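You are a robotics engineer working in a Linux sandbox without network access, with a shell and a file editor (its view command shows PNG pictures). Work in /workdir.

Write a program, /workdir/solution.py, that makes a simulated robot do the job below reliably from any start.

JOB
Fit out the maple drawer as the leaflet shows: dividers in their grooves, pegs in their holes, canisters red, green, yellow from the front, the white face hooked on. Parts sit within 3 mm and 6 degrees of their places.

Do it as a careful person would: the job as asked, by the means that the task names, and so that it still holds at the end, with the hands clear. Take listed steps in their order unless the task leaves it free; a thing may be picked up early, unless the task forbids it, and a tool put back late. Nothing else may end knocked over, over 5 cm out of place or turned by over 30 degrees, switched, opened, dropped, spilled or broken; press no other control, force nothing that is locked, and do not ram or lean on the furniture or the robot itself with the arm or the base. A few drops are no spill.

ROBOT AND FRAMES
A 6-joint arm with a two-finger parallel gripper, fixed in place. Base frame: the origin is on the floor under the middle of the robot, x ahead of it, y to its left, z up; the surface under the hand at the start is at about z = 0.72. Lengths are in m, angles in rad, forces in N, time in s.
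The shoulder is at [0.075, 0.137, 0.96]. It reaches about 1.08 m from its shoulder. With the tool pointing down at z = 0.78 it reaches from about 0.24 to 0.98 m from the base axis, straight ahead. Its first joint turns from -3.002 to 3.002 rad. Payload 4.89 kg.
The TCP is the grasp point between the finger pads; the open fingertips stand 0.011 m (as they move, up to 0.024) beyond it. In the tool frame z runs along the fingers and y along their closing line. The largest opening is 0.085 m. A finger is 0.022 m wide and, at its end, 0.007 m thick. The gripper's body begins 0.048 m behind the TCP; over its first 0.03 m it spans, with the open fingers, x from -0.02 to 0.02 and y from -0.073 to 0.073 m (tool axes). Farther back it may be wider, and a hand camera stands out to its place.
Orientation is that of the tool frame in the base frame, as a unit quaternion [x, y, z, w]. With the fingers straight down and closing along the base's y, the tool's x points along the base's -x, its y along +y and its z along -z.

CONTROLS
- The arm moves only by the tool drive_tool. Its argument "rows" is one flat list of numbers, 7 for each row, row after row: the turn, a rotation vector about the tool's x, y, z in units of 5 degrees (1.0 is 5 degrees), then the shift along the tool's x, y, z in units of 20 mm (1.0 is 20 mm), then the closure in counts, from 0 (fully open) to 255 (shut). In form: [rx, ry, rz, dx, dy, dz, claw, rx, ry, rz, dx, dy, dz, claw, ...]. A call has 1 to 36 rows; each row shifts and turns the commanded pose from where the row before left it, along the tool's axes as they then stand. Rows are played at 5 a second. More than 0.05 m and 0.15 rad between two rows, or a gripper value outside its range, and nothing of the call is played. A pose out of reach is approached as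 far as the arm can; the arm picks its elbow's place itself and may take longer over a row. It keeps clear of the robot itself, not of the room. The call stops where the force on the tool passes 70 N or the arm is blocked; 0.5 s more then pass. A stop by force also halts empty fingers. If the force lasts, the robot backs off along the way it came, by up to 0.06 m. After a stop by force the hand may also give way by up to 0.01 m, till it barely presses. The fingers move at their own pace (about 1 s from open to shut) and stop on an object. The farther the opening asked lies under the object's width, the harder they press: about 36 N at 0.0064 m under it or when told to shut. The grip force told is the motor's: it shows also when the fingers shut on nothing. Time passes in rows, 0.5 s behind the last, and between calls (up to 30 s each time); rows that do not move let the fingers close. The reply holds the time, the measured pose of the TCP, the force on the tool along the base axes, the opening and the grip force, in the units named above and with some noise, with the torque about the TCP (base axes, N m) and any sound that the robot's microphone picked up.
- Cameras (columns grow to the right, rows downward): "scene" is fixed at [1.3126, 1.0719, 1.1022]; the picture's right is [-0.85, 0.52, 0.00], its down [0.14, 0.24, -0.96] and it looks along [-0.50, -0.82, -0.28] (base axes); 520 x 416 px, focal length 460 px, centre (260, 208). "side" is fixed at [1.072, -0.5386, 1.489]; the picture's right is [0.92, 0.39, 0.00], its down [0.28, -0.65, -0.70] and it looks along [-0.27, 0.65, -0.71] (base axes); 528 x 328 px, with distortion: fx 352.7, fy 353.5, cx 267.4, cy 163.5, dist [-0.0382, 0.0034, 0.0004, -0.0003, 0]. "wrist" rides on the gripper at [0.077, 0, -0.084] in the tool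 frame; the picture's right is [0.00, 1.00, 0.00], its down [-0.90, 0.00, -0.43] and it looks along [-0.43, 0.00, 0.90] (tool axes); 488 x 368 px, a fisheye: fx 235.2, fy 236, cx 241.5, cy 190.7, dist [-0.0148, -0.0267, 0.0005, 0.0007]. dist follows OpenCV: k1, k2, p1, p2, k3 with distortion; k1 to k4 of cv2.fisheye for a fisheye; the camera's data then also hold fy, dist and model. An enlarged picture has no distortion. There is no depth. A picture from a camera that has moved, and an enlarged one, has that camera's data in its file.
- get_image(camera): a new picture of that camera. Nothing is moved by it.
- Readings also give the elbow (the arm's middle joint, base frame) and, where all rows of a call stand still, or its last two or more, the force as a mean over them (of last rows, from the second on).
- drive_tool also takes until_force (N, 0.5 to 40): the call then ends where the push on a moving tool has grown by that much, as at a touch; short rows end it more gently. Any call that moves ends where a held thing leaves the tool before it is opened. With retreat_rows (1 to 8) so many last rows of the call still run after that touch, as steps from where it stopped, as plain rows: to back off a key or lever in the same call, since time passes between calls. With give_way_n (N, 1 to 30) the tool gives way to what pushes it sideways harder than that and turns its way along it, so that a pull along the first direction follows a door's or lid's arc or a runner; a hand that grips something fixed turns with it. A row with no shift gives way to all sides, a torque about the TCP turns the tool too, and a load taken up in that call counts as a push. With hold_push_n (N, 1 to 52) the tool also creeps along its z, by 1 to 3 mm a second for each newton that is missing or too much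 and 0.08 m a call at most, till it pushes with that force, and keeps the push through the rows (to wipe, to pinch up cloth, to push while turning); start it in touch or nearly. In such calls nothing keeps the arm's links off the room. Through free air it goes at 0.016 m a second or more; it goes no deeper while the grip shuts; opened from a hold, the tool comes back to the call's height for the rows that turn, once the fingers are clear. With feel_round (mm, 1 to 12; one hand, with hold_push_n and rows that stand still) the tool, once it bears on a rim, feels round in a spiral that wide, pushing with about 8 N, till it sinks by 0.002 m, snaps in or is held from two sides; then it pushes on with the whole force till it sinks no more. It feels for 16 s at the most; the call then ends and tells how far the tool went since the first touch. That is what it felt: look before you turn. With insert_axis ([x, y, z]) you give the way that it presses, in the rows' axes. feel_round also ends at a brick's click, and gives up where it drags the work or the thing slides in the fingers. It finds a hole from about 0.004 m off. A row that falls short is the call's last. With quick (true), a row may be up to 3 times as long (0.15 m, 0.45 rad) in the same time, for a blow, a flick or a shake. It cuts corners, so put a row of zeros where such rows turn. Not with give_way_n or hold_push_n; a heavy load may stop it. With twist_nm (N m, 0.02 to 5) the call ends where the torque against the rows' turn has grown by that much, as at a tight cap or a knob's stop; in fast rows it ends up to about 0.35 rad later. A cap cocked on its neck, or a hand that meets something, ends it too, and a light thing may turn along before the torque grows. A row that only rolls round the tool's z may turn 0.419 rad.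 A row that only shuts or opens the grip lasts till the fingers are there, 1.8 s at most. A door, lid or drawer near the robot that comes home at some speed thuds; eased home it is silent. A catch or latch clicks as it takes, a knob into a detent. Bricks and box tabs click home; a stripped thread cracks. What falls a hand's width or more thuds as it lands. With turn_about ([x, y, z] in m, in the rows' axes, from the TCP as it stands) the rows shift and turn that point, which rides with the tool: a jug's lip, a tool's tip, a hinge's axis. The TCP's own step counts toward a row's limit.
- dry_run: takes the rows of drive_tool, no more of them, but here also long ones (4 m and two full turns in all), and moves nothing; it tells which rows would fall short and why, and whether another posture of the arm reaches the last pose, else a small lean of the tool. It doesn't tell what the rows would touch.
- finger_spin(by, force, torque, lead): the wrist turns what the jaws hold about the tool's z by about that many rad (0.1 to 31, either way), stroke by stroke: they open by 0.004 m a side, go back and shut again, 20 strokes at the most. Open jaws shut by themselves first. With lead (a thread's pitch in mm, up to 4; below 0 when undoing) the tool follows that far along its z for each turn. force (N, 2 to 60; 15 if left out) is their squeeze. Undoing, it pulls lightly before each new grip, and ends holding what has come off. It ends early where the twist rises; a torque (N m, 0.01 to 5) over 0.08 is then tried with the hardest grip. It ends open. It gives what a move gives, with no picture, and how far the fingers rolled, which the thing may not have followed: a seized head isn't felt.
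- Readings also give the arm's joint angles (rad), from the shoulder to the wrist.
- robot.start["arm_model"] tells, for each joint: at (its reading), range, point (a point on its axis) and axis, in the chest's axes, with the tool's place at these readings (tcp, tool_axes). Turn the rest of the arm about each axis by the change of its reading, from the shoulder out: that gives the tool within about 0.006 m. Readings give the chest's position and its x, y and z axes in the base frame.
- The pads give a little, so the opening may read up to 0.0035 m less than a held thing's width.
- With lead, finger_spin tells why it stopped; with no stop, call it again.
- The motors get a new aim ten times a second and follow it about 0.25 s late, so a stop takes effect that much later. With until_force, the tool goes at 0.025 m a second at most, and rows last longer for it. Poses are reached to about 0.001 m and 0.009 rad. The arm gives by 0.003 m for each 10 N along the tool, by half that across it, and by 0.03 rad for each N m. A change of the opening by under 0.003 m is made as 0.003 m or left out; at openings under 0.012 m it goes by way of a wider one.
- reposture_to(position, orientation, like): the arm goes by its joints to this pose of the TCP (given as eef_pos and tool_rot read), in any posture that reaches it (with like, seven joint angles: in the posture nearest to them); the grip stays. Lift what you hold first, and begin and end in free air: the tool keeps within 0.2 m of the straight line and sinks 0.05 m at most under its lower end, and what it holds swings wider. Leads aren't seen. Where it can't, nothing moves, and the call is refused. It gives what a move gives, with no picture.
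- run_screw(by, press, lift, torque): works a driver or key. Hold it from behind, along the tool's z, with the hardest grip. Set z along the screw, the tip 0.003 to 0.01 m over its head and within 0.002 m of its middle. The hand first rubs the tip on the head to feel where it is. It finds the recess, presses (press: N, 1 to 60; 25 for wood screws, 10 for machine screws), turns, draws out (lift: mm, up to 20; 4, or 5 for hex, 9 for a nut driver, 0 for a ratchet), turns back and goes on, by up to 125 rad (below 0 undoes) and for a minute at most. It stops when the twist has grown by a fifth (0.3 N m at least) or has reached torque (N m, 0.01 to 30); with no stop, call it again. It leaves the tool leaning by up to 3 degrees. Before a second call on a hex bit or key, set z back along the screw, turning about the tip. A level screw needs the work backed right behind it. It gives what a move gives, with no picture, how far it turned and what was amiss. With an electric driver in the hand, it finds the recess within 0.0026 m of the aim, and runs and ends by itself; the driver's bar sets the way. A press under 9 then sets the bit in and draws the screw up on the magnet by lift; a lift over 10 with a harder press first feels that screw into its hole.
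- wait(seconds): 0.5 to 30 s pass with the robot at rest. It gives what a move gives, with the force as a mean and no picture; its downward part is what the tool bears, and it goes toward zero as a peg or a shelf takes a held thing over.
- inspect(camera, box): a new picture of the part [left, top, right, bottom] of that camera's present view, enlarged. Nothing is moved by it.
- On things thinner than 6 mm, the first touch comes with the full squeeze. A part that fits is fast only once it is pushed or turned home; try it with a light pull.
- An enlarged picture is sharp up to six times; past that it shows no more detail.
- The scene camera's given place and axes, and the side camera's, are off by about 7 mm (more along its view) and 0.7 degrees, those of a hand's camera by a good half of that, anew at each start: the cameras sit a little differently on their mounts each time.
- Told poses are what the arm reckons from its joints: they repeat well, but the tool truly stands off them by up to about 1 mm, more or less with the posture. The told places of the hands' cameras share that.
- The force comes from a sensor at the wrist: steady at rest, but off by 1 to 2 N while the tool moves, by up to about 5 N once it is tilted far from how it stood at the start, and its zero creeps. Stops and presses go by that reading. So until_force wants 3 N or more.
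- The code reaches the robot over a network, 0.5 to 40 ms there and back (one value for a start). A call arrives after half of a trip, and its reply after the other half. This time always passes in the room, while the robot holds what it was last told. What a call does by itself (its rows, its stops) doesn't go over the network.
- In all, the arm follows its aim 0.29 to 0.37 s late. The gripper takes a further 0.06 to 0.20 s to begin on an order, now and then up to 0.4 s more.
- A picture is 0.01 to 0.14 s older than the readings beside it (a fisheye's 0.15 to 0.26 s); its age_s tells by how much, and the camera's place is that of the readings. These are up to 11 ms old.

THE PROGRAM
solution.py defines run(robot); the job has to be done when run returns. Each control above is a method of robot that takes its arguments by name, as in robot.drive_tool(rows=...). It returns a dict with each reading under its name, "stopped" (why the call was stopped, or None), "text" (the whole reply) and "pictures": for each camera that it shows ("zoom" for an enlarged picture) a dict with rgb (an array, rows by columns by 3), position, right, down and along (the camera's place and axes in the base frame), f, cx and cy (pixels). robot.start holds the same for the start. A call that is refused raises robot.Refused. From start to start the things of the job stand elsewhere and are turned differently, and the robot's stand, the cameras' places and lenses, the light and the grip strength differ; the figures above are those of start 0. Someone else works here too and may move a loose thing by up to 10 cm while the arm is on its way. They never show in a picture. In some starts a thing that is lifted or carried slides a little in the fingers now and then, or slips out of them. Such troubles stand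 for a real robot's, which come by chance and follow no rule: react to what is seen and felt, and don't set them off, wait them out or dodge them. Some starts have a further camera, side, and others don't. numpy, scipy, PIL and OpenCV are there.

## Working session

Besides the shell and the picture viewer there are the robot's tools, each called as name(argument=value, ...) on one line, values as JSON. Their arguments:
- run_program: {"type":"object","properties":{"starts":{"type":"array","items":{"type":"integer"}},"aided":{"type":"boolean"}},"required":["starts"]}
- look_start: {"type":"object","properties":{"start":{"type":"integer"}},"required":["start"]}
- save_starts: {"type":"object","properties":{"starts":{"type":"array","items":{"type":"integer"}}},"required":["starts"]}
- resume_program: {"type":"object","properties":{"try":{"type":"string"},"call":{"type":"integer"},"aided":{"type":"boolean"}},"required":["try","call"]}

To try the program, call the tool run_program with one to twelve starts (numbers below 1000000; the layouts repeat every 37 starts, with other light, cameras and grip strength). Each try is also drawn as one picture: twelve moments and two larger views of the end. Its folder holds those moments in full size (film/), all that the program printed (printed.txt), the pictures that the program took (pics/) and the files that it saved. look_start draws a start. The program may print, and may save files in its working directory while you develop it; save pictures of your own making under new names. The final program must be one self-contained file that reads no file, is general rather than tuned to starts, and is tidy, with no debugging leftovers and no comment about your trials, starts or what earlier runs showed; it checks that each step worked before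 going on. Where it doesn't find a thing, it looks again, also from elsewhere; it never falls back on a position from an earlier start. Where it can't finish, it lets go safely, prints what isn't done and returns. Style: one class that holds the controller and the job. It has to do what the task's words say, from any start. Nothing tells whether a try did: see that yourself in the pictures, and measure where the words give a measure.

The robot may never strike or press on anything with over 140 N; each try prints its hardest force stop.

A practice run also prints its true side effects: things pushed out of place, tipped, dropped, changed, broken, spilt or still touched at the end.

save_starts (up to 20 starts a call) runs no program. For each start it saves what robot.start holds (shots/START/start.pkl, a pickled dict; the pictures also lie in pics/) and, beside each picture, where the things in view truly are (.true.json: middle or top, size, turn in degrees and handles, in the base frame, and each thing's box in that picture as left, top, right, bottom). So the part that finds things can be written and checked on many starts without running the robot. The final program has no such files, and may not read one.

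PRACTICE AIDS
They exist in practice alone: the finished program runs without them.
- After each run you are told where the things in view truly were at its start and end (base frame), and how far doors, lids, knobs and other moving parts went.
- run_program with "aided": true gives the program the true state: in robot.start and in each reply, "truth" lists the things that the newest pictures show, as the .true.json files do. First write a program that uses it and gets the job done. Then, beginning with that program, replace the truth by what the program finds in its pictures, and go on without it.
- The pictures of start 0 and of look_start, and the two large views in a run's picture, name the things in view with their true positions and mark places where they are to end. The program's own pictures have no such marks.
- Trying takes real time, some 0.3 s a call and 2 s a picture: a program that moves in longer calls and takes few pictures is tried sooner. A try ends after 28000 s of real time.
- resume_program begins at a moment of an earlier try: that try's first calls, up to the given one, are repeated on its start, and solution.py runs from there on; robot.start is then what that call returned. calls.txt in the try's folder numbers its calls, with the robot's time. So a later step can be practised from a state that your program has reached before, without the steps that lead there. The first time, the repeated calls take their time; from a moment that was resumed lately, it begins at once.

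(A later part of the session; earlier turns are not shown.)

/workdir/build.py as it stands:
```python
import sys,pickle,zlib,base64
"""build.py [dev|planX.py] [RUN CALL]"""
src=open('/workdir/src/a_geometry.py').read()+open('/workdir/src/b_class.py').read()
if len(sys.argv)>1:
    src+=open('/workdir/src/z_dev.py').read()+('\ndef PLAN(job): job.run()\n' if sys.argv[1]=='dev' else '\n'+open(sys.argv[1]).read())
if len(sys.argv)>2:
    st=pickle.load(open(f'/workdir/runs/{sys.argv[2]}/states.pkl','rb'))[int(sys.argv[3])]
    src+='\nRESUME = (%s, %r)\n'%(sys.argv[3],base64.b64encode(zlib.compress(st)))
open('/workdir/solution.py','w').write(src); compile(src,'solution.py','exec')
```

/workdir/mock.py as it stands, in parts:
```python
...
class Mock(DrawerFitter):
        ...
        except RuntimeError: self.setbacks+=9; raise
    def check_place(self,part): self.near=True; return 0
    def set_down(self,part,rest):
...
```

```bash
cd /workdir && export OMP_NUM_THREADS=1 OPENBLAS_NUM_THREADS=1; sed -i 's/    def check_place(self,part): self.near=True; return 0/    def check_place(self,part):\n        if self.is_hidden(part): self.say("hidden",part.name)\n        self.near=True; return 0/' mock.py; python3 build.py dev; (python3 mock.py $(seq 0 18) > /tmp/m1.txt & python3 mock.py $(seq 19 36) > /tmp/m2.txt; wait); cat /tmp/m1.txt /tmp/m2.txt | cut -c1-150 | grep -v '\[\]'; cat /tmp/m1.txt /tmp/m2.txt | grep -c True
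```

```text
0 True worst 0 put ['leaflet [   0. -280.]', 'hold c67 s47 o85', 'set [-145.  395.   34.] up1.0'] 7s
1 True worst 0 put ['leaflet [   0. -240.]', 'hold c40 s43 o85', 'set [-77. 393.  34.] up1.0'] 6s
2 True worst 0 put ['hold c22 s35 o85', 'set [-69. 382.  34.] up1.0'] 4s
3 True worst 0 put ['leaflet [   0. -320.]', 'hold c20 s43 o85', 'set [-52. 373.  34.] up1.0'] 7s
4 True worst 0 put ['hold c58 s39 o85', 'set [-45. 397.  34.] up1.0'] 4s
6 True worst 0 put ['hold c30 s35 o85', 'set [ -9. 381.  34.] up1.0'] 4s
8 True worst 0 put ['leaflet [ -10. -240.]', 'hold c38 s39 o85', 'set [-53. 361.  34.] up1.0'] 6s
9 True worst 0 put ['hold c12 s35 o85', 'set [-209.  296.   34.] up1.0', 'leaflet [   0. -280.]', 'hold c28 s43 o85', 'set [-109.  356.   34.] up1.0']
10 True worst 0 put ['hold c48 s35 o85', 'set [-50. 378.  34.] up1.0'] 4s
11 True worst 0 put ['leaflet [   0. -280.]', 'hold c38 s43 o85', 'set [-77. 410.  34.] up1.0'] 7s
13 True worst 0 put ['hold c5 s15 o85', 'set [-276.  358.   34.] up1.0', 'leaflet [   0. -280.]', 'hold c22 s47 o85', 'set [-116.  379.   34.] up1.0']
14 True worst 0 put ['hold c112 s35 o85', 'set [-42. 392.  34.] up1.0'] 4s
15 True worst 0 put ['leaflet [   0. -280.]', 'hold c26 s43 o85', 'set [-47. 408.  34.] up1.0'] 6s
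16 True worst 0 put ['leaflet [ -40. -280.]', 'hold c46 s43 o85', 'set [-99. 394.  34.] up1.0'] 7s
19 True worst 0 put ['leaflet [   0. -200.]', 'hold c13 s39 o85', 'set [-69. 397.  34.] up1.0'] 5s
20 True worst 0 put ['hold c39 s39 o85', 'set [-54. 358.  34.] up1.0'] 4s
22 True worst 0 put ['hold c36 s39 o85', 'set [-95. 387.  34.] up1.0'] 4s
25 True worst 0 put ['hold c33 s35 o85', 'set [ 30. 358.  34.] up1.0'] 4s
26 True worst 0 put ['hold c5 s15 o85', 'set [ 91. 334.  34.] up1.0'] 4s
27 True worst 0 put ['hold c44 s39 o85', 'set [-115.  365.   34.] up1.0'] 4s
28 True worst 0 put ['hold c27 s35 o85', 'set [-42. 393.  34.] up1.0'] 4s
29 True worst 0 put ['hold c29 s35 o85', 'set [-50. 348.  34.] up1.0'] 4s
30 True worst 0 put ['hold c36 s25 o85', 'set [-71. 375.  34.] up1.0'] 4s
32 True worst 0 put ['hold c25 s39 o85', 'set [-68. 374.  34.] up1.0'] 4s
34 True worst 0 put ['leaflet [-100. -240.]', 'hold c63 s43 o85', 'set [-71. 352.  34.] up1.0'] 7s
36 True worst 0 put ['leaflet [   0. -360.]', 'hold c38 s43 o85', 'set [-175.  369.   34.] up1.0'] 7s
37
```

```bash
cd /workdir && python3 build.py
```

```text
(no output)
```

run_program(starts=[32,33,35,36,55,56,57,58,59,60,61,62])

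```text
start 32: the program ran to its end; ended at 418 s after 268 calls; force stops 0; side effects: td tin2 is still touched; picture: runs/027_start32/film.png
truly, at the start (base frame, m): long notched divider middle [0.823, -0.048, 0.748], turned 82.0 degrees; long plain divider middle [0.828, -0.009, 0.748], turned 82.0 degrees; long plain divider middle [0.817, -0.088, 0.748], turned 82.0 degrees; short notched divider middle [0.807, -0.167, 0.748], turned 82.0 degrees; short notched divider middle [0.812, -0.127, 0.748], turned 82.0 degrees; walnut cup peg middle [0.676, -0.181, 0.759], turned 91.0 degrees; walnut cup peg middle [0.628, -0.182, 0.759], turned 91.0 degrees; walnut cup peg middle [0.675, -0.127, 0.759], turned 91.0 degrees; walnut cup peg middle [0.627, -0.127, 0.759], turned 91.0 degrees; walnut cup peg middle [0.674, -0.072, 0.759], turned 91.0 degrees; walnut cup peg middle [0.626, -0.072, 0.759], turned 91.0 degrees; red canister middle [0.768, 0.598, 0.754], turned -1.0 degrees; green canister middle [0.64, 0.609, 0.754], turned -131.0 degrees; yellow canister middle [0.861, 0.628, 0.754], turned 130.0 degrees; white drawer face middle [0.746, 0.474, 0.771], turned 168.0 degrees; leaflet middle [0.465, 0.144, 0.853], turned 84.0 degrees
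truly, at the end (base frame, m): long notched divider middle [0.765, 0.137, 0.75], turned 90.0 degrees; long plain divider middle [0.766, 0.203, 0.75], turned 90.0 degrees; long plain divider middle [0.766, 0.267, 0.75], turned 90.0 degrees; short notched divider middle [0.799, 0.137, 0.75], turned 180.0 degrees; short notched divider middle [0.731, 0.137, 0.75], turned -180.0 degrees; walnut cup peg middle [0.703, 0.353, 0.763], turned 120.0 degrees; walnut cup peg middle [0.764, 0.299, 0.763], turned 120.0 degrees; walnut cup peg middle [0.704, 0.298, 0.763], turned 121.0 degrees; walnut cup peg middle [0.827, 0.353, 0.763], turned 120.0 degrees; walnut cup peg middle [0.766, 0.353, 0.763], turned 120.0 degrees; walnut cup peg middle [0.827, 0.299, 0.763], turned 120.0 degrees; red canister middle [0.831, 0.236, 0.762], turned -90.0 degrees; green canister middle [0.766, 0.235, 0.762], turned -90.0 degrees; yellow canister middle [0.863, 0.626, 0.769], turned 130.0 degrees; white drawer face middle [0.746, 0.474, 0.771], turned 168.0 degrees; drawer front rest middle [0.745, 0.47, 0.733], turned 78.0 degrees
yellow canister: there is no clear way for the arm
yellow canister: there is no clear way for the arm
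yellow canister: there is no clear way for the arm
yellow canister: there is no place to leave the yellow canister
yellow canister: there is no place to leave the yellow canister
yellow canister: there is no place to leave the yellow canister
yellow canister: there is no place to leave the yellow canister
there is no place to leave the yellow canister
Not done: yellow canister, white face

start 33: the program ran to its end; ended at 572 s after 371 calls; force stops 0; side effects: none; picture: runs/027_start33/film.png
truly, at the start (base frame, m): long notched divider middle [0.761, -0.112, 0.748], turned 90.0 degrees; long plain divider middle [0.76, -0.072, 0.748], turned 90.0 degrees; long plain divider middle [0.761, -0.152, 0.748], turned 90.0 degrees; short notched divider middle [0.761, -0.232, 0.748], turned 90.0 degrees; short notched divider middle [0.761, -0.192, 0.748], turned 90.0 degrees; walnut cup peg middle [0.55, -0.15, 0.759], turned 95.0 degrees; walnut cup peg middle [0.502, -0.155, 0.759], turned 95.0 degrees; walnut cup peg middle [0.544, -0.096, 0.759], turned 95.0 degrees; walnut cup peg middle [0.497, -0.1, 0.759], turned 95.0 degrees; walnut cup peg middle [0.539, -0.041, 0.759], turned 95.0 degrees; walnut cup peg middle [0.491, -0.045, 0.759], turned 95.0 degrees; red canister middle [0.721, 0.529, 0.754], turned 152.0 degrees; green canister middle [0.589, 0.569, 0.754], turned 67.0 degrees; yellow canister middle [0.853, 0.55, 0.754], turned 77.0 degrees; white drawer face middle [0.708, 0.406, 0.771], turned -175.0 degrees; leaflet middle [0.392, 0.229, 0.853], turned 98.0 degrees
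truly, at the end (base frame, m): long notched divider middle [0.716, 0.088, 0.75], turned 90.0 degrees; long plain divider middle [0.716, 0.154, 0.75], turned 90.0 degrees; long plain divider middle [0.715, 0.216, 0.75], turned 90.0 degrees; short notched divider middle [0.749, 0.087, 0.75], turned -180.0 degrees; short notched divider middle [0.682, 0.088, 0.75], turned -180.0 degrees; walnut cup peg middle [0.653, 0.303, 0.763], turned 120.0 degrees; walnut cup peg middle [0.715, 0.249, 0.763], turned 120.0 degrees; walnut cup peg middle [0.654, 0.25, 0.763], turned 120.0 degrees; walnut cup peg middle [0.777, 0.303, 0.763], turned 122.0 degrees; walnut cup peg middle [0.715, 0.303, 0.763], turned 120.0 degrees; walnut cup peg middle [0.778, 0.248, 0.763], turned 120.0 degrees; red canister middle [0.782, 0.185, 0.762], turned 90.0 degrees; green canister middle [0.715, 0.185, 0.762], turned 90.0 degrees; yellow canister middle [0.65, 0.185, 0.762], turned 90.0 degrees; white drawer face middle [0.841, 0.18, 0.768], turned 90.0 degrees; maple drawer box middle [0.715, 0.18, 0.759], turned 90.0 degrees
first plain divider: the first plain divider slipped out of the fingers
green canister: the green canister slipped out of the fingers
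white face: the white face slipped out of the fingers
The drawer is fitted out.

start 35: the program ran to its end; ended at 432 s after 298 calls; force stops 0; side effects: none; picture: runs/027_start35/film.png
truly, at the start (base frame, m): long notched divider middle [0.798, -0.201, 0.748], turned 79.0 degrees; long plain divider middle [0.806, -0.161, 0.748], turned 79.0 degrees; long plain divider middle [0.791, -0.24, 0.748], turned 79.0 degrees; short notched divider middle [0.776, -0.319, 0.748], turned 79.0 degrees; short notched divider middle [0.784, -0.279, 0.748], turned 79.0 degrees; walnut cup peg middle [0.616, -0.29, 0.759], turned 85.0 degrees; walnut cup peg middle [0.568, -0.286, 0.759], turned 85.0 degrees; walnut cup peg middle [0.621, -0.235, 0.759], turned 85.0 degrees; walnut cup peg middle [0.573, -0.231, 0.759], turned 85.0 degrees; walnut cup peg middle [0.626, -0.181, 0.759], turned 85.0 degrees; walnut cup peg middle [0.578, -0.176, 0.759], turned 85.0 degrees; red canister middle [0.717, 0.446, 0.754], turned 103.0 degrees; green canister middle [0.551, 0.454, 0.754], turned -85.0 degrees; yellow canister middle [0.857, 0.458, 0.754], turned 95.0 degrees; white drawer face middle [0.678, 0.34, 0.771], turned 174.0 degrees; leaflet middle [0.421, 0.033, 0.853], turned 87.0 degrees
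truly, at the end (base frame, m): long notched divider middle [0.715, -0.012, 0.75], turned 90.0 degrees; long plain divider middle [0.715, 0.054, 0.75], turned 90.0 degrees; long plain divider middle [0.715, 0.117, 0.75], turned 90.0 degrees; short notched divider middle [0.749, -0.012, 0.75], turned 180.0 degrees; short notched divider middle [0.681, -0.012, 0.75], turned 180.0 degrees; walnut cup peg middle [0.653, 0.203, 0.763], turned 120.0 degrees; walnut cup peg middle [0.716, 0.149, 0.763], turned 120.0 degrees; walnut cup peg middle [0.654, 0.149, 0.763], turned 120.0 degrees; walnut cup peg middle [0.778, 0.203, 0.763], turned 121.0 degrees; walnut cup peg middle [0.715, 0.204, 0.763], turned 120.0 degrees; walnut cup peg middle [0.777, 0.148, 0.763], turned 120.0 degrees; red canister middle [0.782, 0.085, 0.762], turned 90.0 degrees; green canister middle [0.716, 0.085, 0.762], turned -90.0 degrees; yellow canister middle [0.65, 0.086, 0.762], turned 90.0 degrees; white drawer face middle [0.841, 0.079, 0.768], turned 90.0 degrees; maple drawer box middle [0.715, 0.08, 0.759], turned 90.0 degrees
The drawer is fitted out.

start 36: the program ran to its end; ended at 24 s after 10 calls; force stops 0; side effects: none; picture: runs/027_start36/film.png
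truly, at the start (base frame, m): long notched divider middle [0.894, -0.064, 0.748], turned 65.0 degrees; long plain divider middle [0.91, -0.028, 0.748], turned 65.0 degrees; long plain divider middle [0.877, -0.101, 0.748], turned 65.0 degrees; short notched divider middle [0.844, -0.173, 0.748], turned 65.0 degrees; short notched divider middle [0.86, -0.137, 0.748], turned 65.0 degrees; walnut cup peg middle [0.658, -0.114, 0.759], turned 83.0 degrees; walnut cup peg middle [0.61, -0.108, 0.759], turned 83.0 degrees; walnut cup peg middle [0.665, -0.059, 0.759], turned 83.0 degrees; walnut cup peg middle [0.617, -0.053, 0.759], turned 83.0 degrees; walnut cup peg middle [0.672, -0.005, 0.759], turned 83.0 degrees; walnut cup peg middle [0.624, 0.001, 0.759], turned 83.0 degrees; red canister middle [0.812, 0.622, 0.754], turned 94.0 degrees; green canister middle [0.702, 0.606, 0.754], turned 112.0 degrees; yellow canister middle [0.917, 0.615, 0.754], turned 68.0 degrees; white drawer face middle [0.815, 0.483, 0.771], turned 175.0 degrees; leaflet middle [0.471, 0.218, 0.853], turned 91.0 degrees
truly, at the end (base frame, m): long notched divider middle [0.894, -0.064, 0.748], turned 65.0 degrees; long plain divider middle [0.91, -0.028, 0.748], turned 65.0 degrees; long plain divider middle [0.877, -0.101, 0.748], turned 65.0 degrees; short notched divider middle [0.844, -0.173, 0.748], turned 65.0 degrees; short notched divider middle [0.86, -0.137, 0.748], turned 65.0 degrees; walnut cup peg middle [0.658, -0.114, 0.759], turned 83.0 degrees; walnut cup peg middle [0.61, -0.108, 0.759], turned 83.0 degrees; walnut cup peg middle [0.665, -0.059, 0.759], turned 83.0 degrees; walnut cup peg middle [0.617, -0.053, 0.759], turned 83.0 degrees; walnut cup peg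 middle [0.672, -0.005, 0.759], turned 83.0 degrees; walnut cup peg middle [0.624, 0.001, 0.759], turned 83.0 degrees; red canister middle [0.812, 0.622, 0.754], turned 94.0 degrees; green canister middle [0.702, 0.606, 0.754], turned 112.0 degrees; yellow canister middle [0.917, 0.615, 0.754], turned 68.0 degrees; white drawer face middle [0.815, 0.483, 0.771], turned 175.0 degrees; maple drawer box middle [0.815, 0.23, 0.759], turned 90.0 degrees
there is no clear way for the arm
Not done: long notched divider, first plain divider, second plain divider, back short divider, front short divider, peg 1, peg 2, peg 3, peg 4, peg 5, peg 6, red canister, green canister, yellow canister, white face

start 55: the program ran to its end; ended at 560 s after 363 calls; force stops 0; side effects: none; picture: runs/027_start55/film.png
truly, at the start (base frame, m): long notched divider middle [0.79, -0.215, 0.748], turned 101.0 degrees; long plain divider middle [0.782, -0.176, 0.748], turned 101.0 degrees; long plain divider middle [0.798, -0.254, 0.748], turned 101.0 degrees; short notched divider middle [0.813, -0.333, 0.748], turned 101.0 degrees; short notched divider middle [0.805, -0.294, 0.748], turned 101.0 degrees; walnut cup peg middle [0.583, -0.301, 0.759], turned 86.0 degrees; walnut cup peg middle [0.535, -0.298, 0.759], turned 86.0 degrees; walnut cup peg middle [0.587, -0.247, 0.759], turned 86.0 degrees; walnut cup peg middle [0.539, -0.243, 0.759], turned 86.0 degrees; walnut cup peg middle [0.591, -0.192, 0.759], turned 86.0 degrees; walnut cup peg middle [0.543, -0.188, 0.759], turned 86.0 degrees; red canister middle [0.723, 0.454, 0.754], turned 137.0 degrees; green canister middle [0.614, 0.485, 0.754], turned -146.0 degrees; yellow canister middle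 [0.836, 0.493, 0.754], turned 136.0 degrees; white drawer face middle [0.732, 0.325, 0.771], turned 174.0 degrees; leaflet middle [0.374, 0.037, 0.853], turned 91.0 degrees
truly, at the end (base frame, m): long notched divider middle [0.715, -0.012, 0.75], turned 90.0 degrees; long plain divider middle [0.716, 0.054, 0.75], turned 90.0 degrees; long plain divider middle [0.715, 0.117, 0.75], turned 90.0 degrees; short notched divider middle [0.749, -0.012, 0.75], turned 180.0 degrees; short notched divider middle [0.681, -0.011, 0.75], turned 180.0 degrees; walnut cup peg middle [0.653, 0.203, 0.763], turned 121.0 degrees; walnut cup peg middle [0.716, 0.15, 0.763], turned 121.0 degrees; walnut cup peg middle [0.654, 0.15, 0.763], turned 121.0 degrees; walnut cup peg middle [0.777, 0.204, 0.763], turned 121.0 degrees; walnut cup peg middle [0.716, 0.203, 0.763], turned 121.0 degrees; walnut cup peg middle [0.777, 0.15, 0.763], turned 85.0 degrees; red canister middle [0.782, 0.085, 0.762], turned 90.0 degrees; green canister middle [0.716, 0.085, 0.762], turned -90.0 degrees; yellow canister middle [0.651, 0.086, 0.762], turned 90.0 degrees; white drawer face middle [0.84, 0.079, 0.768], turned 90.0 degrees; maple drawer box middle [0.715, 0.08, 0.759], turned 90.0 degrees
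peg 1: the peg 1 slipped out of the fingers
The drawer is fitted out.

start 56: the program ran to its end; ended at 570 s after 357 calls; force stops 0; side effects: none; picture: runs/027_start56/film.png
truly, at the start (base frame, m): long notched divider middle [0.917, -0.171, 0.748], turned 82.0 degrees; long plain divider middle [0.923, -0.131, 0.748], turned 82.0 degrees; long plain divider middle [0.911, -0.21, 0.748], turned 82.0 degrees; short notched divider middle [0.9, -0.289, 0.748], turned 82.0 degrees; short notched divider middle [0.906, -0.25, 0.748], turned 82.0 degrees; walnut cup peg middle [0.737, -0.262, 0.759], turned 86.0 degrees; walnut cup peg middle [0.689, -0.258, 0.759], turned 86.0 degrees; walnut cup peg middle [0.741, -0.207, 0.759], turned 86.0 degrees; walnut cup peg middle [0.693, -0.203, 0.759], turned 86.0 degrees; walnut cup peg middle [0.745, -0.152, 0.759], turned 86.0 degrees; walnut cup peg middle [0.697, -0.149, 0.759], turned 86.0 degrees; red canister middle [0.862, 0.459, 0.754], turned 102.0 degrees; green canister middle [0.7, 0.495, 0.754], turned 82.0 degrees; yellow canister middle [0.989, 0.477, 0.754], turned -69.0 degrees; white drawer face middle [0.777, 0.345, 0.771], turned 178.0 degrees; white tube bulb middle [0.745, -0.56, 0.775], turned 90.0 degrees
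truly, at the end (base frame, m): long notched divider middle [0.865, -0.012, 0.75], turned 90.0 degrees; long plain divider middle [0.865, 0.054, 0.75], turned 90.0 degrees; long plain divider middle [0.866, 0.117, 0.75], turned 90.0 degrees; short notched divider middle [0.899, -0.012, 0.75], turned 180.0 degrees; short notched divider middle [0.831, -0.012, 0.75], turned -180.0 degrees; walnut cup peg middle [0.804, 0.203, 0.763], turned 121.0 degrees; walnut cup peg middle [0.865, 0.149, 0.763], turned 121.0 degrees; walnut cup peg middle [0.804, 0.148, 0.763], turned 121.0 degrees; walnut cup peg middle [0.927, 0.203, 0.763], turned 120.0 degrees; walnut cup peg middle [0.865, 0.203, 0.763], turned 121.0 degrees; walnut cup peg middle [0.928, 0.149, 0.763], turned 121.0 degrees; red canister middle [0.932, 0.085, 0.762], turned 90.0 degrees; green canister middle [0.865, 0.085, 0.762], turned 90.0 degrees; yellow canister middle [0.801, 0.085, 0.762], turned -90.0 degrees; white drawer face middle [0.991, 0.079, 0.768], turned 90.0 degrees
The drawer is fitted out.

start 57: the program ran to its end; ended at 979 s after 564 calls; force stops 0; side effects: td tin0 on the floor; picture: runs/027_start57/film.png
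truly, at the start (base frame, m): long notched divider middle [0.893, -0.133, 0.748], turned 87.0 degrees; long plain divider middle [0.895, -0.094, 0.748], turned 87.0 degrees; long plain divider middle [0.891, -0.173, 0.748], turned 87.0 degrees; short notched divider middle [0.888, -0.253, 0.748], turned 87.0 degrees; short notched divider middle [0.889, -0.213, 0.748], turned 87.0 degrees; walnut cup peg middle [0.738, -0.139, 0.759], turned 109.0 degrees; walnut cup peg middle [0.693, -0.155, 0.759], turned 109.0 degrees; walnut cup peg middle [0.721, -0.087, 0.759], turned 109.0 degrees; walnut cup peg middle [0.675, -0.103, 0.759], turned 109.0 degrees; walnut cup peg middle [0.703, -0.035, 0.759], turned 109.0 degrees; walnut cup peg middle [0.657, -0.051, 0.759], turned 109.0 degrees; red canister middle [0.815, 0.565, 0.754], turned 90.0 degrees; green canister middle [0.69, 0.557, 0.754], turned 40.0 degrees; yellow canister middle [0.913, 0.568, 0.754], turned 109.0 degrees; white drawer face middle [0.82, 0.411, 0.771], turned -174.0 degrees; peg block middle [0.698, -0.095, 0.728], turned 109.0 degrees
truly, at the end (base frame, m): long notched divider middle [0.813, 0.086, 0.75], turned 90.0 degrees; long plain divider middle [0.814, 0.152, 0.75], turned 90.0 degrees; long plain divider middle [0.815, 0.215, 0.75], turned 90.0 degrees; short notched divider middle [0.847, 0.086, 0.75], turned -180.0 degrees; short notched divider middle [0.78, 0.086, 0.751], turned 180.0 degrees; walnut cup peg middle [0.753, 0.302, 0.763], turned 120.0 degrees; walnut cup peg middle [0.815, 0.247, 0.763], turned 120.0 degrees; walnut cup peg middle [0.753, 0.248, 0.763], turned 120.0 degrees; walnut cup peg middle [0.877, 0.301, 0.763], turned 120.0 degrees; walnut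 cup peg middle [0.815, 0.302, 0.763], turned 120.0 degrees; walnut cup peg middle [0.876, 0.247, 0.763], turned 120.0 degrees; red canister middle [0.766, 0.733, 0.026], turned 122.0 degrees; green canister middle [0.69, 0.557, 0.754], turned 40.0 degrees; yellow canister middle [0.913, 0.568, 0.754], turned 109.0 degrees; white drawer face middle [0.82, 0.411, 0.771], turned -174.0 degrees; maple drawer box middle [0.814, 0.178, 0.759], turned 90.0 degrees
long notched divider: the long notched divider slipped out of the fingers
red canister: the red canister slipped out of the fingers
red canister: the red canister was not found
red canister: the red canister was not found
red canister: the red canister was not found
red canister: the red canister was not found
red canister: the red canister was not found
red canister: the red canister was not found
Not done: red canister, green canister, yellow canister, white face

start 58: the program ran to its end; ended at 493 s after 335 calls; force stops 0; side effects: none; picture: runs/027_start58/film.png
truly, at the start (base frame, m): long notched divider middle [0.811, -0.144, 0.748], turned 84.0 degrees; long plain divider middle [0.815, -0.104, 0.748], turned 84.0 degrees; long plain divider middle [0.807, -0.184, 0.748], turned 84.0 degrees; short notched divider middle [0.799, -0.263, 0.748], turned 84.0 degrees; short notched divider middle [0.803, -0.223, 0.748], turned 84.0 degrees; walnut cup peg middle [0.653, -0.276, 0.759], turned 83.0 degrees; walnut cup peg middle [0.606, -0.27, 0.759], turned 83.0 degrees; walnut cup peg middle [0.66, -0.221, 0.759], turned 83.0 degrees; walnut cup peg middle [0.613, -0.216, 0.759], turned 83.0 degrees; walnut cup peg middle [0.667, -0.167, 0.759], turned 83.0 degrees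; walnut cup peg middle [0.619, -0.161, 0.759], turned 83.0 degrees; red canister middle [0.759, 0.493, 0.754], turned 58.0 degrees; green canister middle [0.601, 0.499, 0.754], turned -80.0 degrees; yellow canister middle [0.925, 0.469, 0.754], turned 87.0 degrees; white drawer face middle [0.723, 0.387, 0.771], turned 179.0 degrees; leaflet middle [0.458, 0.103, 0.853], turned 86.0 degrees
truly, at the end (base frame, m): long notched divider middle [0.765, 0.037, 0.75], turned 90.0 degrees; long plain divider middle [0.765, 0.103, 0.75], turned 90.0 degrees; long plain divider middle [0.766, 0.166, 0.75], turned 90.0 degrees; short notched divider middle [0.8, 0.037, 0.75], turned -180.0 degrees; short notched divider middle [0.731, 0.037, 0.75], turned -180.0 degrees; walnut cup peg middle [0.704, 0.253, 0.763], turned 121.0 degrees; walnut cup peg middle [0.766, 0.199, 0.763], turned 120.0 degrees; walnut cup peg middle [0.704, 0.199, 0.763], turned 121.0 degrees; walnut cup peg middle [0.827, 0.253, 0.763], turned 121.0 degrees; walnut cup peg middle [0.765, 0.253, 0.763], turned 122.0 degrees; walnut cup peg middle [0.828, 0.199, 0.763], turned 120.0 degrees; red canister middle [0.832, 0.135, 0.762], turned 90.0 degrees; green canister middle [0.766, 0.135, 0.762], turned -90.0 degrees; yellow canister middle [0.7, 0.135, 0.762], turned 90.0 degrees; white drawer face middle [0.891, 0.13, 0.767], turned 90.0 degrees; maple drawer box middle [0.765, 0.13, 0.759], turned 90.0 degrees
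first plain divider: the first plain divider slipped out of the fingers
The drawer is fitted out.

start 59: the program ran to its end; ended at 444 s after 307 calls; force stops 0; side effects: none; picture: runs/027_start59/film.png
truly, at the start (base frame, m): long notched divider middle [0.906, -0.103, 0.748], turned 85.0 degrees; long plain divider middle [0.91, -0.063, 0.748], turned 85.0 degrees; long plain divider middle [0.903, -0.143, 0.748], turned 85.0 degrees; short notched divider middle [0.895, -0.222, 0.748], turned 85.0 degrees; short notched divider middle [0.899, -0.183, 0.748], turned 85.0 degrees; walnut cup peg middle [0.691, -0.169, 0.759], turned 95.0 degrees; walnut cup peg middle [0.643, -0.174, 0.759], turned 95.0 degrees; walnut cup peg middle [0.685, -0.114, 0.759], turned 95.0 degrees; walnut cup peg middle [0.638, -0.119, 0.759], turned 95.0 degrees; walnut cup peg middle [0.68, -0.06, 0.759], turned 95.0 degrees; walnut cup peg middle [0.633, -0.064, 0.759], turned 95.0 degrees; red canister middle [0.799, 0.575, 0.754], turned 89.0 degrees; green canister middle [0.63, 0.555, 0.754], turned 56.0 degrees; yellow canister middle [0.891, 0.556, 0.754], turned 75.0 degrees; white drawer face middle [0.733, 0.46, 0.771], turned 178.0 degrees; leaflet middle [0.495, 0.163, 0.853], turned 91.0 degrees
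truly, at the end (base frame, m): long notched divider middle [0.816, 0.088, 0.75], turned 90.0 degrees; long plain divider middle [0.816, 0.153, 0.75], turned 90.0 degrees; long plain divider middle [0.816, 0.216, 0.75], turned 90.0 degrees; short notched divider middle [0.85, 0.088, 0.75], turned -180.0 degrees; short notched divider middle [0.782, 0.088, 0.75], turned 180.0 degrees; walnut cup peg middle [0.754, 0.303, 0.763], turned 120.0 degrees; walnut cup peg middle [0.816, 0.249, 0.763], turned 120.0 degrees; walnut cup peg middle [0.754, 0.249, 0.763], turned 120.0 degrees; walnut cup peg middle [0.877, 0.303, 0.763], turned 120.0 degrees; walnut cup peg middle [0.816, 0.303, 0.763], turned 120.0 degrees; walnut cup peg middle [0.877, 0.249, 0.763], turned 120.0 degrees; red canister middle [0.881, 0.185, 0.762], turned 90.0 degrees; green canister middle [0.816, 0.185, 0.762], turned 90.0 degrees; yellow canister middle [0.75, 0.185, 0.762], turned 90.0 degrees; white drawer face middle [0.941, 0.18, 0.768], turned 90.0 degrees; maple drawer box middle [0.815, 0.18, 0.759], turned 90.0 degrees
The drawer is fitted out.

start 60: the program ran to its end; ended at 489 s after 321 calls; force stops 0; side effects: none; picture: runs/027_start60/film.png
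truly, at the start (base frame, m): long notched divider middle [0.881, -0.199, 0.748], turned 91.0 degrees; long plain divider middle [0.88, -0.159, 0.748], turned 91.0 degrees; long plain divider middle [0.882, -0.239, 0.748], turned 91.0 degrees; short notched divider middle [0.884, -0.319, 0.748], turned 91.0 degrees; short notched divider middle [0.883, -0.279, 0.748], turned 91.0 degrees; walnut cup peg middle [0.734, -0.28, 0.759], turned 94.0 degrees; walnut cup peg middle [0.686, -0.283, 0.759], turned 94.0 degrees; walnut cup peg middle [0.73, -0.226, 0.759], turned 94.0 degrees; walnut cup peg middle [0.683, -0.229, 0.759], turned 94.0 degrees; walnut cup peg middle [0.727, -0.171, 0.759], turned 94.0 degrees; walnut cup peg middle [0.679, -0.174, 0.759], turned 94.0 degrees; red canister middle [0.804, 0.486, 0.754], turned 130.0 degrees; green canister middle [0.704, 0.492, 0.754], turned 98.0 degrees; yellow canister middle [0.911, 0.473, 0.754], turned 69.0 degrees; white drawer face middle [0.776, 0.343, 0.771], turned -168.0 degrees; leaflet middle [0.502, 0.018, 0.853], turned 97.0 degrees
truly, at the end (base frame, m): long notched divider middle [0.815, -0.012, 0.75], turned 90.0 degrees; long plain divider middle [0.815, 0.054, 0.75], turned 90.0 degrees; long plain divider middle [0.816, 0.117, 0.75], turned 90.0 degrees; short notched divider middle [0.849, -0.012, 0.75], turned 180.0 degrees; short notched divider middle [0.782, -0.013, 0.75], turned 180.0 degrees; walnut cup peg middle [0.753, 0.203, 0.763], turned 123.0 degrees; walnut cup peg middle [0.816, 0.149, 0.763], turned 121.0 degrees; walnut cup peg middle [0.754, 0.149, 0.763], turned 121.0 degrees; walnut cup peg middle [0.877, 0.204, 0.763], turned 121.0 degrees; walnut cup peg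 middle [0.815, 0.203, 0.763], turned 121.0 degrees; walnut cup peg middle [0.877, 0.149, 0.763], turned 120.0 degrees; red canister middle [0.881, 0.085, 0.762], turned 90.0 degrees; green canister middle [0.816, 0.086, 0.762], turned 90.0 degrees; yellow canister middle [0.75, 0.085, 0.762], turned -90.0 degrees; white drawer face middle [0.941, 0.08, 0.767], turned 90.0 degrees; maple drawer box middle [0.815, 0.08, 0.759], turned 90.0 degrees
long notched divider: the long notched divider slipped out of the fingers
The drawer is fitted out.

start 61: the program ran to its end; ended at 566 s after 368 calls; force stops 0; side effects: none; picture: runs/027_start61/film.png
truly, at the start (base frame, m): long notched divider middle [0.896, -0.17, 0.748], turned 83.0 degrees; long plain divider middle [0.901, -0.13, 0.748], turned 83.0 degrees; long plain divider middle [0.891, -0.209, 0.748], turned 83.0 degrees; short notched divider middle [0.881, -0.289, 0.748], turned 83.0 degrees; short notched divider middle [0.886, -0.249, 0.748], turned 83.0 degrees; walnut cup peg middle [0.676, -0.289, 0.759], turned 87.0 degrees; walnut cup peg middle [0.628, -0.287, 0.759], turned 87.0 degrees; walnut cup peg middle [0.679, -0.234, 0.759], turned 87.0 degrees; walnut cup peg middle [0.631, -0.232, 0.759], turned 87.0 degrees; walnut cup peg middle [0.682, -0.179, 0.759], turned 87.0 degrees; walnut cup peg middle [0.634, -0.177, 0.759], turned 87.0 degrees; red canister middle [0.82, 0.42, 0.754], turned 92.0 degrees; green canister middle [0.649, 0.477, 0.754], turned 54.0 degrees; yellow canister middle [0.936, 0.429, 0.754], turned 124.0 degrees; white drawer face middle [0.797, 0.322, 0.771], turned 175.0 degrees; leaflet middle [0.473, 0.065, 0.853], turned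 87.0 degrees
truly, at the end (base frame, m): long notched divider middle [0.815, -0.012, 0.75], turned 90.0 degrees; long plain divider middle [0.815, 0.054, 0.75], turned 90.0 degrees; long plain divider middle [0.815, 0.117, 0.75], turned 90.0 degrees; short notched divider middle [0.848, -0.011, 0.75], turned -180.0 degrees; short notched divider middle [0.78, -0.012, 0.75], turned 180.0 degrees; walnut cup peg middle [0.753, 0.203, 0.763], turned 121.0 degrees; walnut cup peg middle [0.815, 0.149, 0.763], turned 121.0 degrees; walnut cup peg middle [0.754, 0.15, 0.763], turned 121.0 degrees; walnut cup peg middle [0.877, 0.203, 0.763], turned 122.0 degrees; walnut cup peg middle [0.816, 0.203, 0.763], turned 120.0 degrees; walnut cup peg middle [0.877, 0.149, 0.763], turned 120.0 degrees; red canister middle [0.881, 0.085, 0.762], turned 90.0 degrees; green canister middle [0.815, 0.085, 0.762], turned 90.0 degrees; yellow canister middle [0.75, 0.085, 0.762], turned 90.0 degrees; white drawer face middle [0.941, 0.08, 0.768], turned 90.0 degrees; maple drawer box middle [0.815, 0.08, 0.759], turned 90.0 degrees
red canister: the red canister slipped out of the fingers
The drawer is fitted out.

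start 62: the program ran to its end; ended at 885 s after 553 calls; force stops 0; side effects: none; picture: runs/027_start62/film.png
truly, at the start (base frame, m): long notched divider middle [0.819, -0.186, 0.748], turned 91.0 degrees; long plain divider middle [0.818, -0.146, 0.748], turned 91.0 degrees; long plain divider middle [0.82, -0.226, 0.748], turned 91.0 degrees; short notched divider middle [0.822, -0.306, 0.748], turned 91.0 degrees; short notched divider middle [0.821, -0.266, 0.748], turned 91.0 degrees; walnut cup peg middle [0.57, -0.266, 0.759], turned 66.0 degrees; walnut cup peg middle [0.526, -0.247, 0.759], turned 66.0 degrees; walnut cup peg middle [0.592, -0.216, 0.759], turned 66.0 degrees; walnut cup peg middle [0.548, -0.197, 0.759], turned 66.0 degrees; walnut cup peg middle [0.614, -0.166, 0.759], turned 66.0 degrees; walnut cup peg middle [0.57, -0.146, 0.759], turned 66.0 degrees; red canister middle [0.769, 0.487, 0.754], turned 80.0 degrees; green canister middle [0.577, 0.493, 0.754], turned -10.0 degrees; yellow canister middle [0.91, 0.501, 0.754], turned 72.0 degrees; white drawer face middle [0.735, 0.39, 0.771], turned -180.0 degrees; peg block middle [0.57, -0.206, 0.728], turned 66.0 degrees
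truly, at the end (base frame, m): long notched divider middle [0.765, 0.038, 0.75], turned 90.0 degrees; long plain divider middle [0.764, 0.103, 0.75], turned 90.0 degrees; long plain divider middle [0.765, 0.167, 0.75], turned 90.0 degrees; short notched divider middle [0.799, 0.038, 0.75], turned 180.0 degrees; short notched divider middle [0.732, 0.038, 0.75], turned 180.0 degrees; walnut cup peg middle [0.703, 0.254, 0.763], turned 90.0 degrees; walnut cup peg middle [0.765, 0.2, 0.763], turned 90.0 degrees; walnut cup peg middle [0.703, 0.2, 0.763], turned 90.0 degrees; walnut cup peg middle [0.827, 0.254, 0.763], turned 90.0 degrees; walnut cup peg middle [0.765, 0.253, 0.763], turned 90.0 degrees; walnut cup peg middle [0.827, 0.2, 0.763], turned 90.0 degrees; red canister middle [0.832, 0.136, 0.762], turned 90.0 degrees; green canister middle [0.766, 0.136, 0.762], turned -90.0 degrees; yellow canister middle [0.701, 0.136, 0.762], turned 90.0 degrees; white drawer face middle [0.89, 0.13, 0.768], turned 90.0 degrees; maple drawer box middle [0.765, 0.13, 0.759], turned 90.0 degrees
white face: the white face did not go in
white face: the white face did not go in
white face: the fingers did not shut on the white face
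The drawer is fitted out.
```

```bash
cd /workdir; ls runs/027_start36 runs/027_start36/pics; cat runs/027_start36/calls.txt | cut -c1-220; tail -12 runs/027_start32/calls.txt | cut -c1-220
```

```text
runs/027_start36:
calls.txt
film
film.png
pics
printed.txt
solution.py

runs/027_start36/pics:
000_scene.json
000_scene.png
000_side.json
000_side.png
000_wrist.json
000_wrist.png
003_zoom.json
003_zoom.png
004_zoom.json
004_zoom.png
006_zoom.json
006_zoom.png
008_zoom.json
008_zoom.png
011_zoom.json
011_zoom.png
1 1.5 s drive_tool
2 3.9 s drive_tool
3 3.9 s inspect
4 5.5 s inspect
5 5.6 s inspect
6 9.5 s drive_tool
7 9.5 s inspect
8 12.8 s drive_tool
9 12.9 s inspect
10 23.5 s drive_tool
257 369.9 s drive_tool
258 372.5 s drive_tool
259 373.7 s drive_tool
260 375.3 s drive_tool
261 375.3 s inspect
262 380.4 s drive_tool
263 380.4 s inspect
264 381.5 s drive_tool
265 383.3 s drive_tool
266 385.3 s drive_tool
267 386.5 s drive_tool
268 417.7 s drive_tool
```

View /workdir/runs/027_start57/film.png

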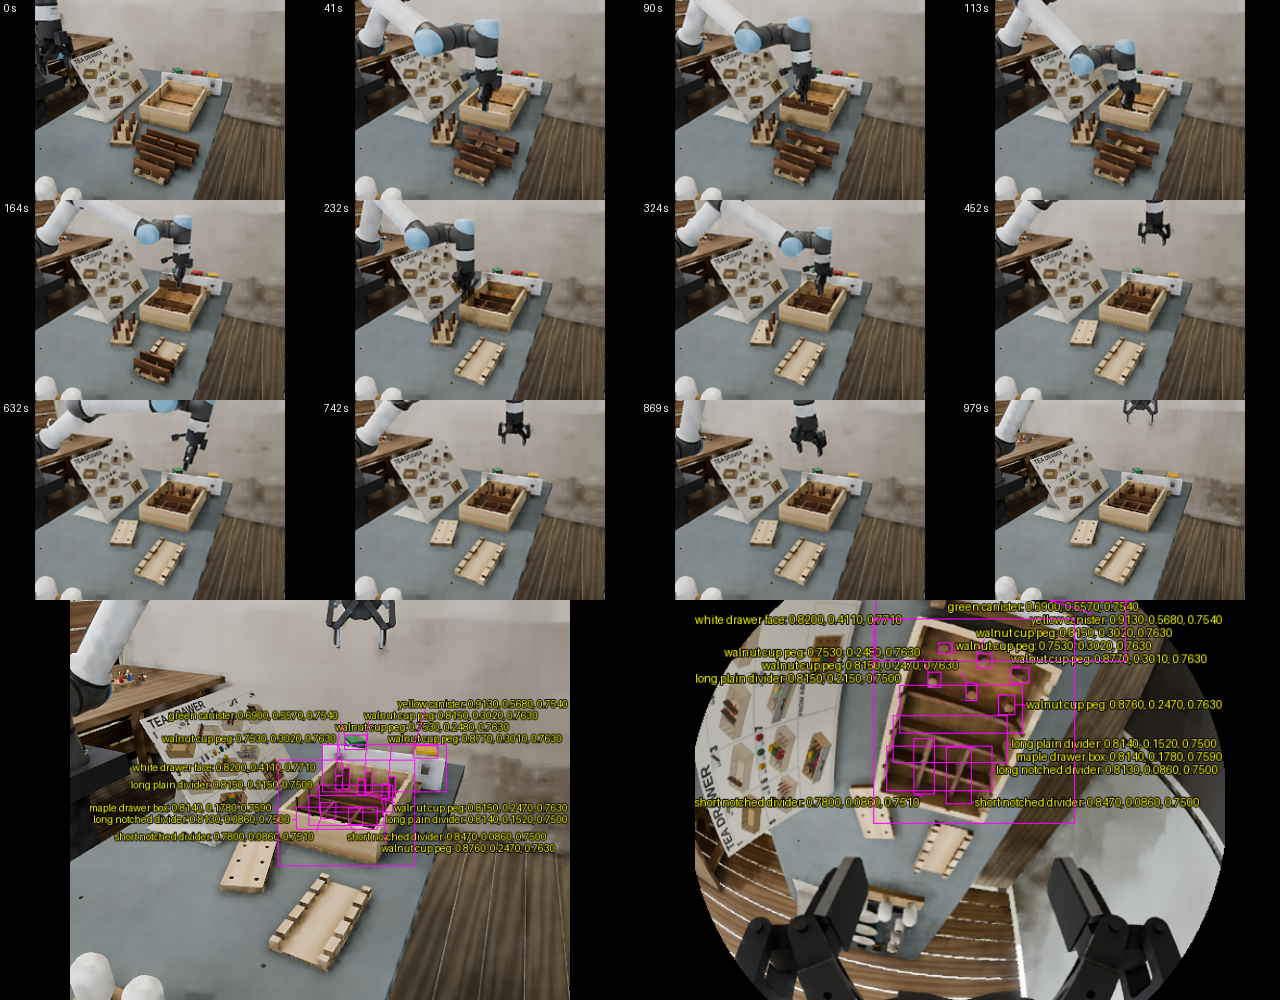

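```bash
cd /workdir && python3 build.py dev
```

```text
(no output)
```

run_program(starts=[32,36,57,62])

```text
start 32: the program ran to its end; ended at 419 s after 267 calls; force stops 0; side effects: td tin2 is still touched; picture: runs/028_start32/film.png
truly, at the start (base frame, m): long notched divider middle [0.823, -0.048, 0.748], turned 82.0 degrees; long plain divider middle [0.828, -0.009, 0.748], turned 82.0 degrees; long plain divider middle [0.817, -0.088, 0.748], turned 82.0 degrees; short notched divider middle [0.807, -0.167, 0.748], turned 82.0 degrees; short notched divider middle [0.812, -0.127, 0.748], turned 82.0 degrees; walnut cup peg middle [0.676, -0.181, 0.759], turned 91.0 degrees; walnut cup peg middle [0.628, -0.182, 0.759], turned 91.0 degrees; walnut cup peg middle [0.675, -0.127, 0.759], turned 91.0 degrees; walnut cup peg middle [0.627, -0.127, 0.759], turned 91.0 degrees; walnut cup peg middle [0.674, -0.072, 0.759], turned 91.0 degrees; walnut cup peg middle [0.626, -0.072, 0.759], turned 91.0 degrees; red canister middle [0.768, 0.598, 0.754], turned -1.0 degrees; green canister middle [0.64, 0.609, 0.754], turned -131.0 degrees; yellow canister middle [0.861, 0.628, 0.754], turned 130.0 degrees; white drawer face middle [0.746, 0.474, 0.771], turned 168.0 degrees; leaflet middle [0.465, 0.144, 0.853], turned 84.0 degrees
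truly, at the end (base frame, m): long notched divider middle [0.765, 0.137, 0.75], turned 90.0 degrees; long plain divider middle [0.765, 0.204, 0.75], turned 90.0 degrees; long plain divider middle [0.765, 0.266, 0.75], turned 90.0 degrees; short notched divider middle [0.799, 0.137, 0.75], turned -180.0 degrees; short notched divider middle [0.732, 0.137, 0.75], turned -180.0 degrees; walnut cup peg middle [0.703, 0.354, 0.763], turned 120.0 degrees; walnut cup peg middle [0.765, 0.299, 0.763], turned 121.0 degrees; walnut cup peg middle [0.703, 0.299, 0.763], turned 120.0 degrees; walnut cup peg middle [0.827, 0.353, 0.763], turned 120.0 degrees; walnut cup peg middle [0.765, 0.354, 0.763], turned 120.0 degrees; walnut cup peg middle [0.827, 0.299, 0.763], turned 121.0 degrees; red canister middle [0.83, 0.236, 0.762], turned -90.0 degrees; green canister middle [0.765, 0.236, 0.762], turned -90.0 degrees; yellow canister middle [0.862, 0.627, 0.769], turned 130.0 degrees; white drawer face middle [0.746, 0.474, 0.771], turned 168.0 degrees; drawer front rest middle [0.745, 0.47, 0.733], turned 78.0 degrees
yellow canister: there is no place to leave the yellow canister
yellow canister: there is no place to leave the yellow canister
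yellow canister: there is no place to leave the yellow canister
yellow canister: there is no place to leave the yellow canister
there is no place to leave the yellow canister
Not done: yellow canister, white face

END t419 real 1113 done xxxxxxxxxxxxx--

start 36: the program ran to its end; ended at 536 s after 336 calls; force stops 0; side effects: none; picture: runs/028_start36/film.png
truly, at the start (base frame, m): long notched divider middle [0.894, -0.064, 0.748], turned 65.0 degrees; long plain divider middle [0.91, -0.028, 0.748], turned 65.0 degrees; long plain divider middle [0.877, -0.101, 0.748], turned 65.0 degrees; short notched divider middle [0.844, -0.173, 0.748], turned 65.0 degrees; short notched divider middle [0.86, -0.137, 0.748], turned 65.0 degrees; walnut cup peg middle [0.658, -0.114, 0.759], turned 83.0 degrees; walnut cup peg middle [0.61, -0.108, 0.759], turned 83.0 degrees; walnut cup peg middle [0.665, -0.059, 0.759], turned 83.0 degrees; walnut cup peg middle [0.617, -0.053, 0.759], turned 83.0 degrees; walnut cup peg middle [0.672, -0.005, 0.759], turned 83.0 degrees; walnut cup peg middle [0.624, 0.001, 0.759], turned 83.0 degrees; red canister middle [0.812, 0.622, 0.754], turned 94.0 degrees; green canister middle [0.702, 0.606, 0.754], turned 112.0 degrees; yellow canister middle [0.917, 0.615, 0.754], turned 68.0 degrees; white drawer face middle [0.815, 0.483, 0.771], turned 175.0 degrees; leaflet middle [0.471, 0.218, 0.853], turned 91.0 degrees
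truly, at the end (base frame, m): long notched divider middle [0.816, 0.137, 0.75], turned 90.0 degrees; long plain divider middle [0.815, 0.203, 0.75], turned 90.0 degrees; long plain divider middle [0.816, 0.266, 0.75], turned 90.0 degrees; short notched divider middle [0.85, 0.138, 0.75], turned -180.0 degrees; short notched divider middle [0.782, 0.137, 0.75], turned -180.0 degrees; walnut cup peg middle [0.753, 0.353, 0.763], turned 90.0 degrees; walnut cup peg middle [0.816, 0.299, 0.763], turned 90.0 degrees; walnut cup peg middle [0.754, 0.299, 0.763], turned 90.0 degrees; walnut cup peg middle [0.877, 0.353, 0.763], turned 90.0 degrees; walnut cup peg middle [0.815, 0.352, 0.763], turned 90.0 degrees; walnut cup peg middle [0.877, 0.3, 0.763], turned 90.0 degrees; red canister middle [0.882, 0.234, 0.762], turned 90.0 degrees; green canister middle [0.816, 0.235, 0.762], turned 90.0 degrees; yellow canister middle [0.751, 0.234, 0.762], turned 90.0 degrees; white drawer face middle [0.941, 0.23, 0.768], turned 90.0 degrees
The drawer is fitted out.

END t536 real 807 done xxxxxxxxxxxxxxx

start 57: the program ran to its end; ended at 484 s after 328 calls; force stops 0; side effects: none; picture: runs/028_start57/film.png
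truly, at the start (base frame, m): long notched divider middle [0.893, -0.133, 0.748], turned 87.0 degrees; long plain divider middle [0.895, -0.094, 0.748], turned 87.0 degrees; long plain divider middle [0.891, -0.173, 0.748], turned 87.0 degrees; short notched divider middle [0.888, -0.253, 0.748], turned 87.0 degrees; short notched divider middle [0.889, -0.213, 0.748], turned 87.0 degrees; walnut cup peg middle [0.738, -0.139, 0.759], turned 109.0 degrees; walnut cup peg middle [0.693, -0.155, 0.759], turned 109.0 degrees; walnut cup peg middle [0.721, -0.087, 0.759], turned 109.0 degrees; walnut cup peg middle [0.675, -0.103, 0.759], turned 109.0 degrees; walnut cup peg middle [0.703, -0.035, 0.759], turned 109.0 degrees; walnut cup peg middle [0.657, -0.051, 0.759], turned 109.0 degrees; red canister middle [0.815, 0.565, 0.754], turned 90.0 degrees; green canister middle [0.69, 0.557, 0.754], turned 40.0 degrees; yellow canister middle [0.913, 0.568, 0.754], turned 109.0 degrees; white drawer face middle [0.82, 0.411, 0.771], turned -174.0 degrees; peg block middle [0.698, -0.095, 0.728], turned 109.0 degrees
truly, at the end (base frame, m): long notched divider middle [0.814, 0.087, 0.75], turned 90.0 degrees; long plain divider middle [0.815, 0.154, 0.75], turned 90.0 degrees; long plain divider middle [0.815, 0.216, 0.75], turned 90.0 degrees; short notched divider middle [0.848, 0.088, 0.75], turned -180.0 degrees; short notched divider middle [0.78, 0.088, 0.75], turned -180.0 degrees; walnut cup peg middle [0.753, 0.303, 0.763], turned 119.0 degrees; walnut cup peg middle [0.815, 0.248, 0.763], turned 120.0 degrees; walnut cup peg middle [0.753, 0.249, 0.763], turned 119.0 degrees; walnut cup peg middle [0.878, 0.302, 0.763], turned 119.0 degrees; walnut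 cup peg middle [0.815, 0.303, 0.763], turned 120.0 degrees; walnut cup peg middle [0.877, 0.248, 0.763], turned 120.0 degrees; red canister middle [0.881, 0.185, 0.762], turned 90.0 degrees; green canister middle [0.815, 0.185, 0.762], turned 90.0 degrees; yellow canister middle [0.749, 0.185, 0.762], turned 90.0 degrees; white drawer face middle [0.941, 0.179, 0.768], turned 90.0 degrees; maple drawer box middle [0.815, 0.18, 0.759], turned 90.0 degrees
The drawer is fitted out.

END t484 real 776 done xxxxxxxxxxxxxxx

start 62: the program ran to its end; ended at 589 s after 400 calls; force stops 0; side effects: none; picture: runs/028_start62/film.png
truly, at the start (base frame, m): long notched divider middle [0.819, -0.186, 0.748], turned 91.0 degrees; long plain divider middle [0.818, -0.146, 0.748], turned 91.0 degrees; long plain divider middle [0.82, -0.226, 0.748], turned 91.0 degrees; short notched divider middle [0.822, -0.306, 0.748], turned 91.0 degrees; short notched divider middle [0.821, -0.266, 0.748], turned 91.0 degrees; walnut cup peg middle [0.57, -0.266, 0.759], turned 66.0 degrees; walnut cup peg middle [0.526, -0.247, 0.759], turned 66.0 degrees; walnut cup peg middle [0.592, -0.216, 0.759], turned 66.0 degrees; walnut cup peg middle [0.548, -0.197, 0.759], turned 66.0 degrees; walnut cup peg middle [0.614, -0.166, 0.759], turned 66.0 degrees; walnut cup peg middle [0.57, -0.146, 0.759], turned 66.0 degrees; red canister middle [0.769, 0.487, 0.754], turned 80.0 degrees; green canister middle [0.577, 0.493, 0.754], turned -10.0 degrees; yellow canister middle [0.91, 0.501, 0.754], turned 72.0 degrees; white drawer face middle [0.735, 0.39, 0.771], turned -180.0 degrees; peg block middle [0.57, -0.206, 0.728], turned 66.0 degrees
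truly, at the end (base frame, m): long notched divider middle [0.766, 0.038, 0.75], turned 90.0 degrees; long plain divider middle [0.765, 0.104, 0.75], turned 90.0 degrees; long plain divider middle [0.766, 0.167, 0.75], turned 90.0 degrees; short notched divider middle [0.8, 0.038, 0.75], turned 180.0 degrees; short notched divider middle [0.732, 0.038, 0.75], turned 180.0 degrees; walnut cup peg middle [0.704, 0.254, 0.763], turned 91.0 degrees; walnut cup peg middle [0.766, 0.199, 0.763], turned 114.0 degrees; walnut cup peg middle [0.704, 0.2, 0.763], turned 91.0 degrees; walnut cup peg middle [0.827, 0.254, 0.763], turned 91.0 degrees; walnut cup peg middle [0.766, 0.253, 0.763], turned 91.0 degrees; walnut cup peg middle [0.828, 0.199, 0.763], turned 91.0 degrees; red canister middle [0.832, 0.136, 0.762], turned 90.0 degrees; green canister middle [0.767, 0.136, 0.762], turned -90.0 degrees; yellow canister middle [0.7, 0.135, 0.762], turned 90.0 degrees; white drawer face middle [0.891, 0.13, 0.768], turned 90.0 degrees; maple drawer box middle [0.765, 0.13, 0.759], turned 90.0 degrees
second plain divider: the second plain divider did not go in
The drawer is fitted out.

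END t589 real 901 done xxxxxxxxxxxxxxx
```

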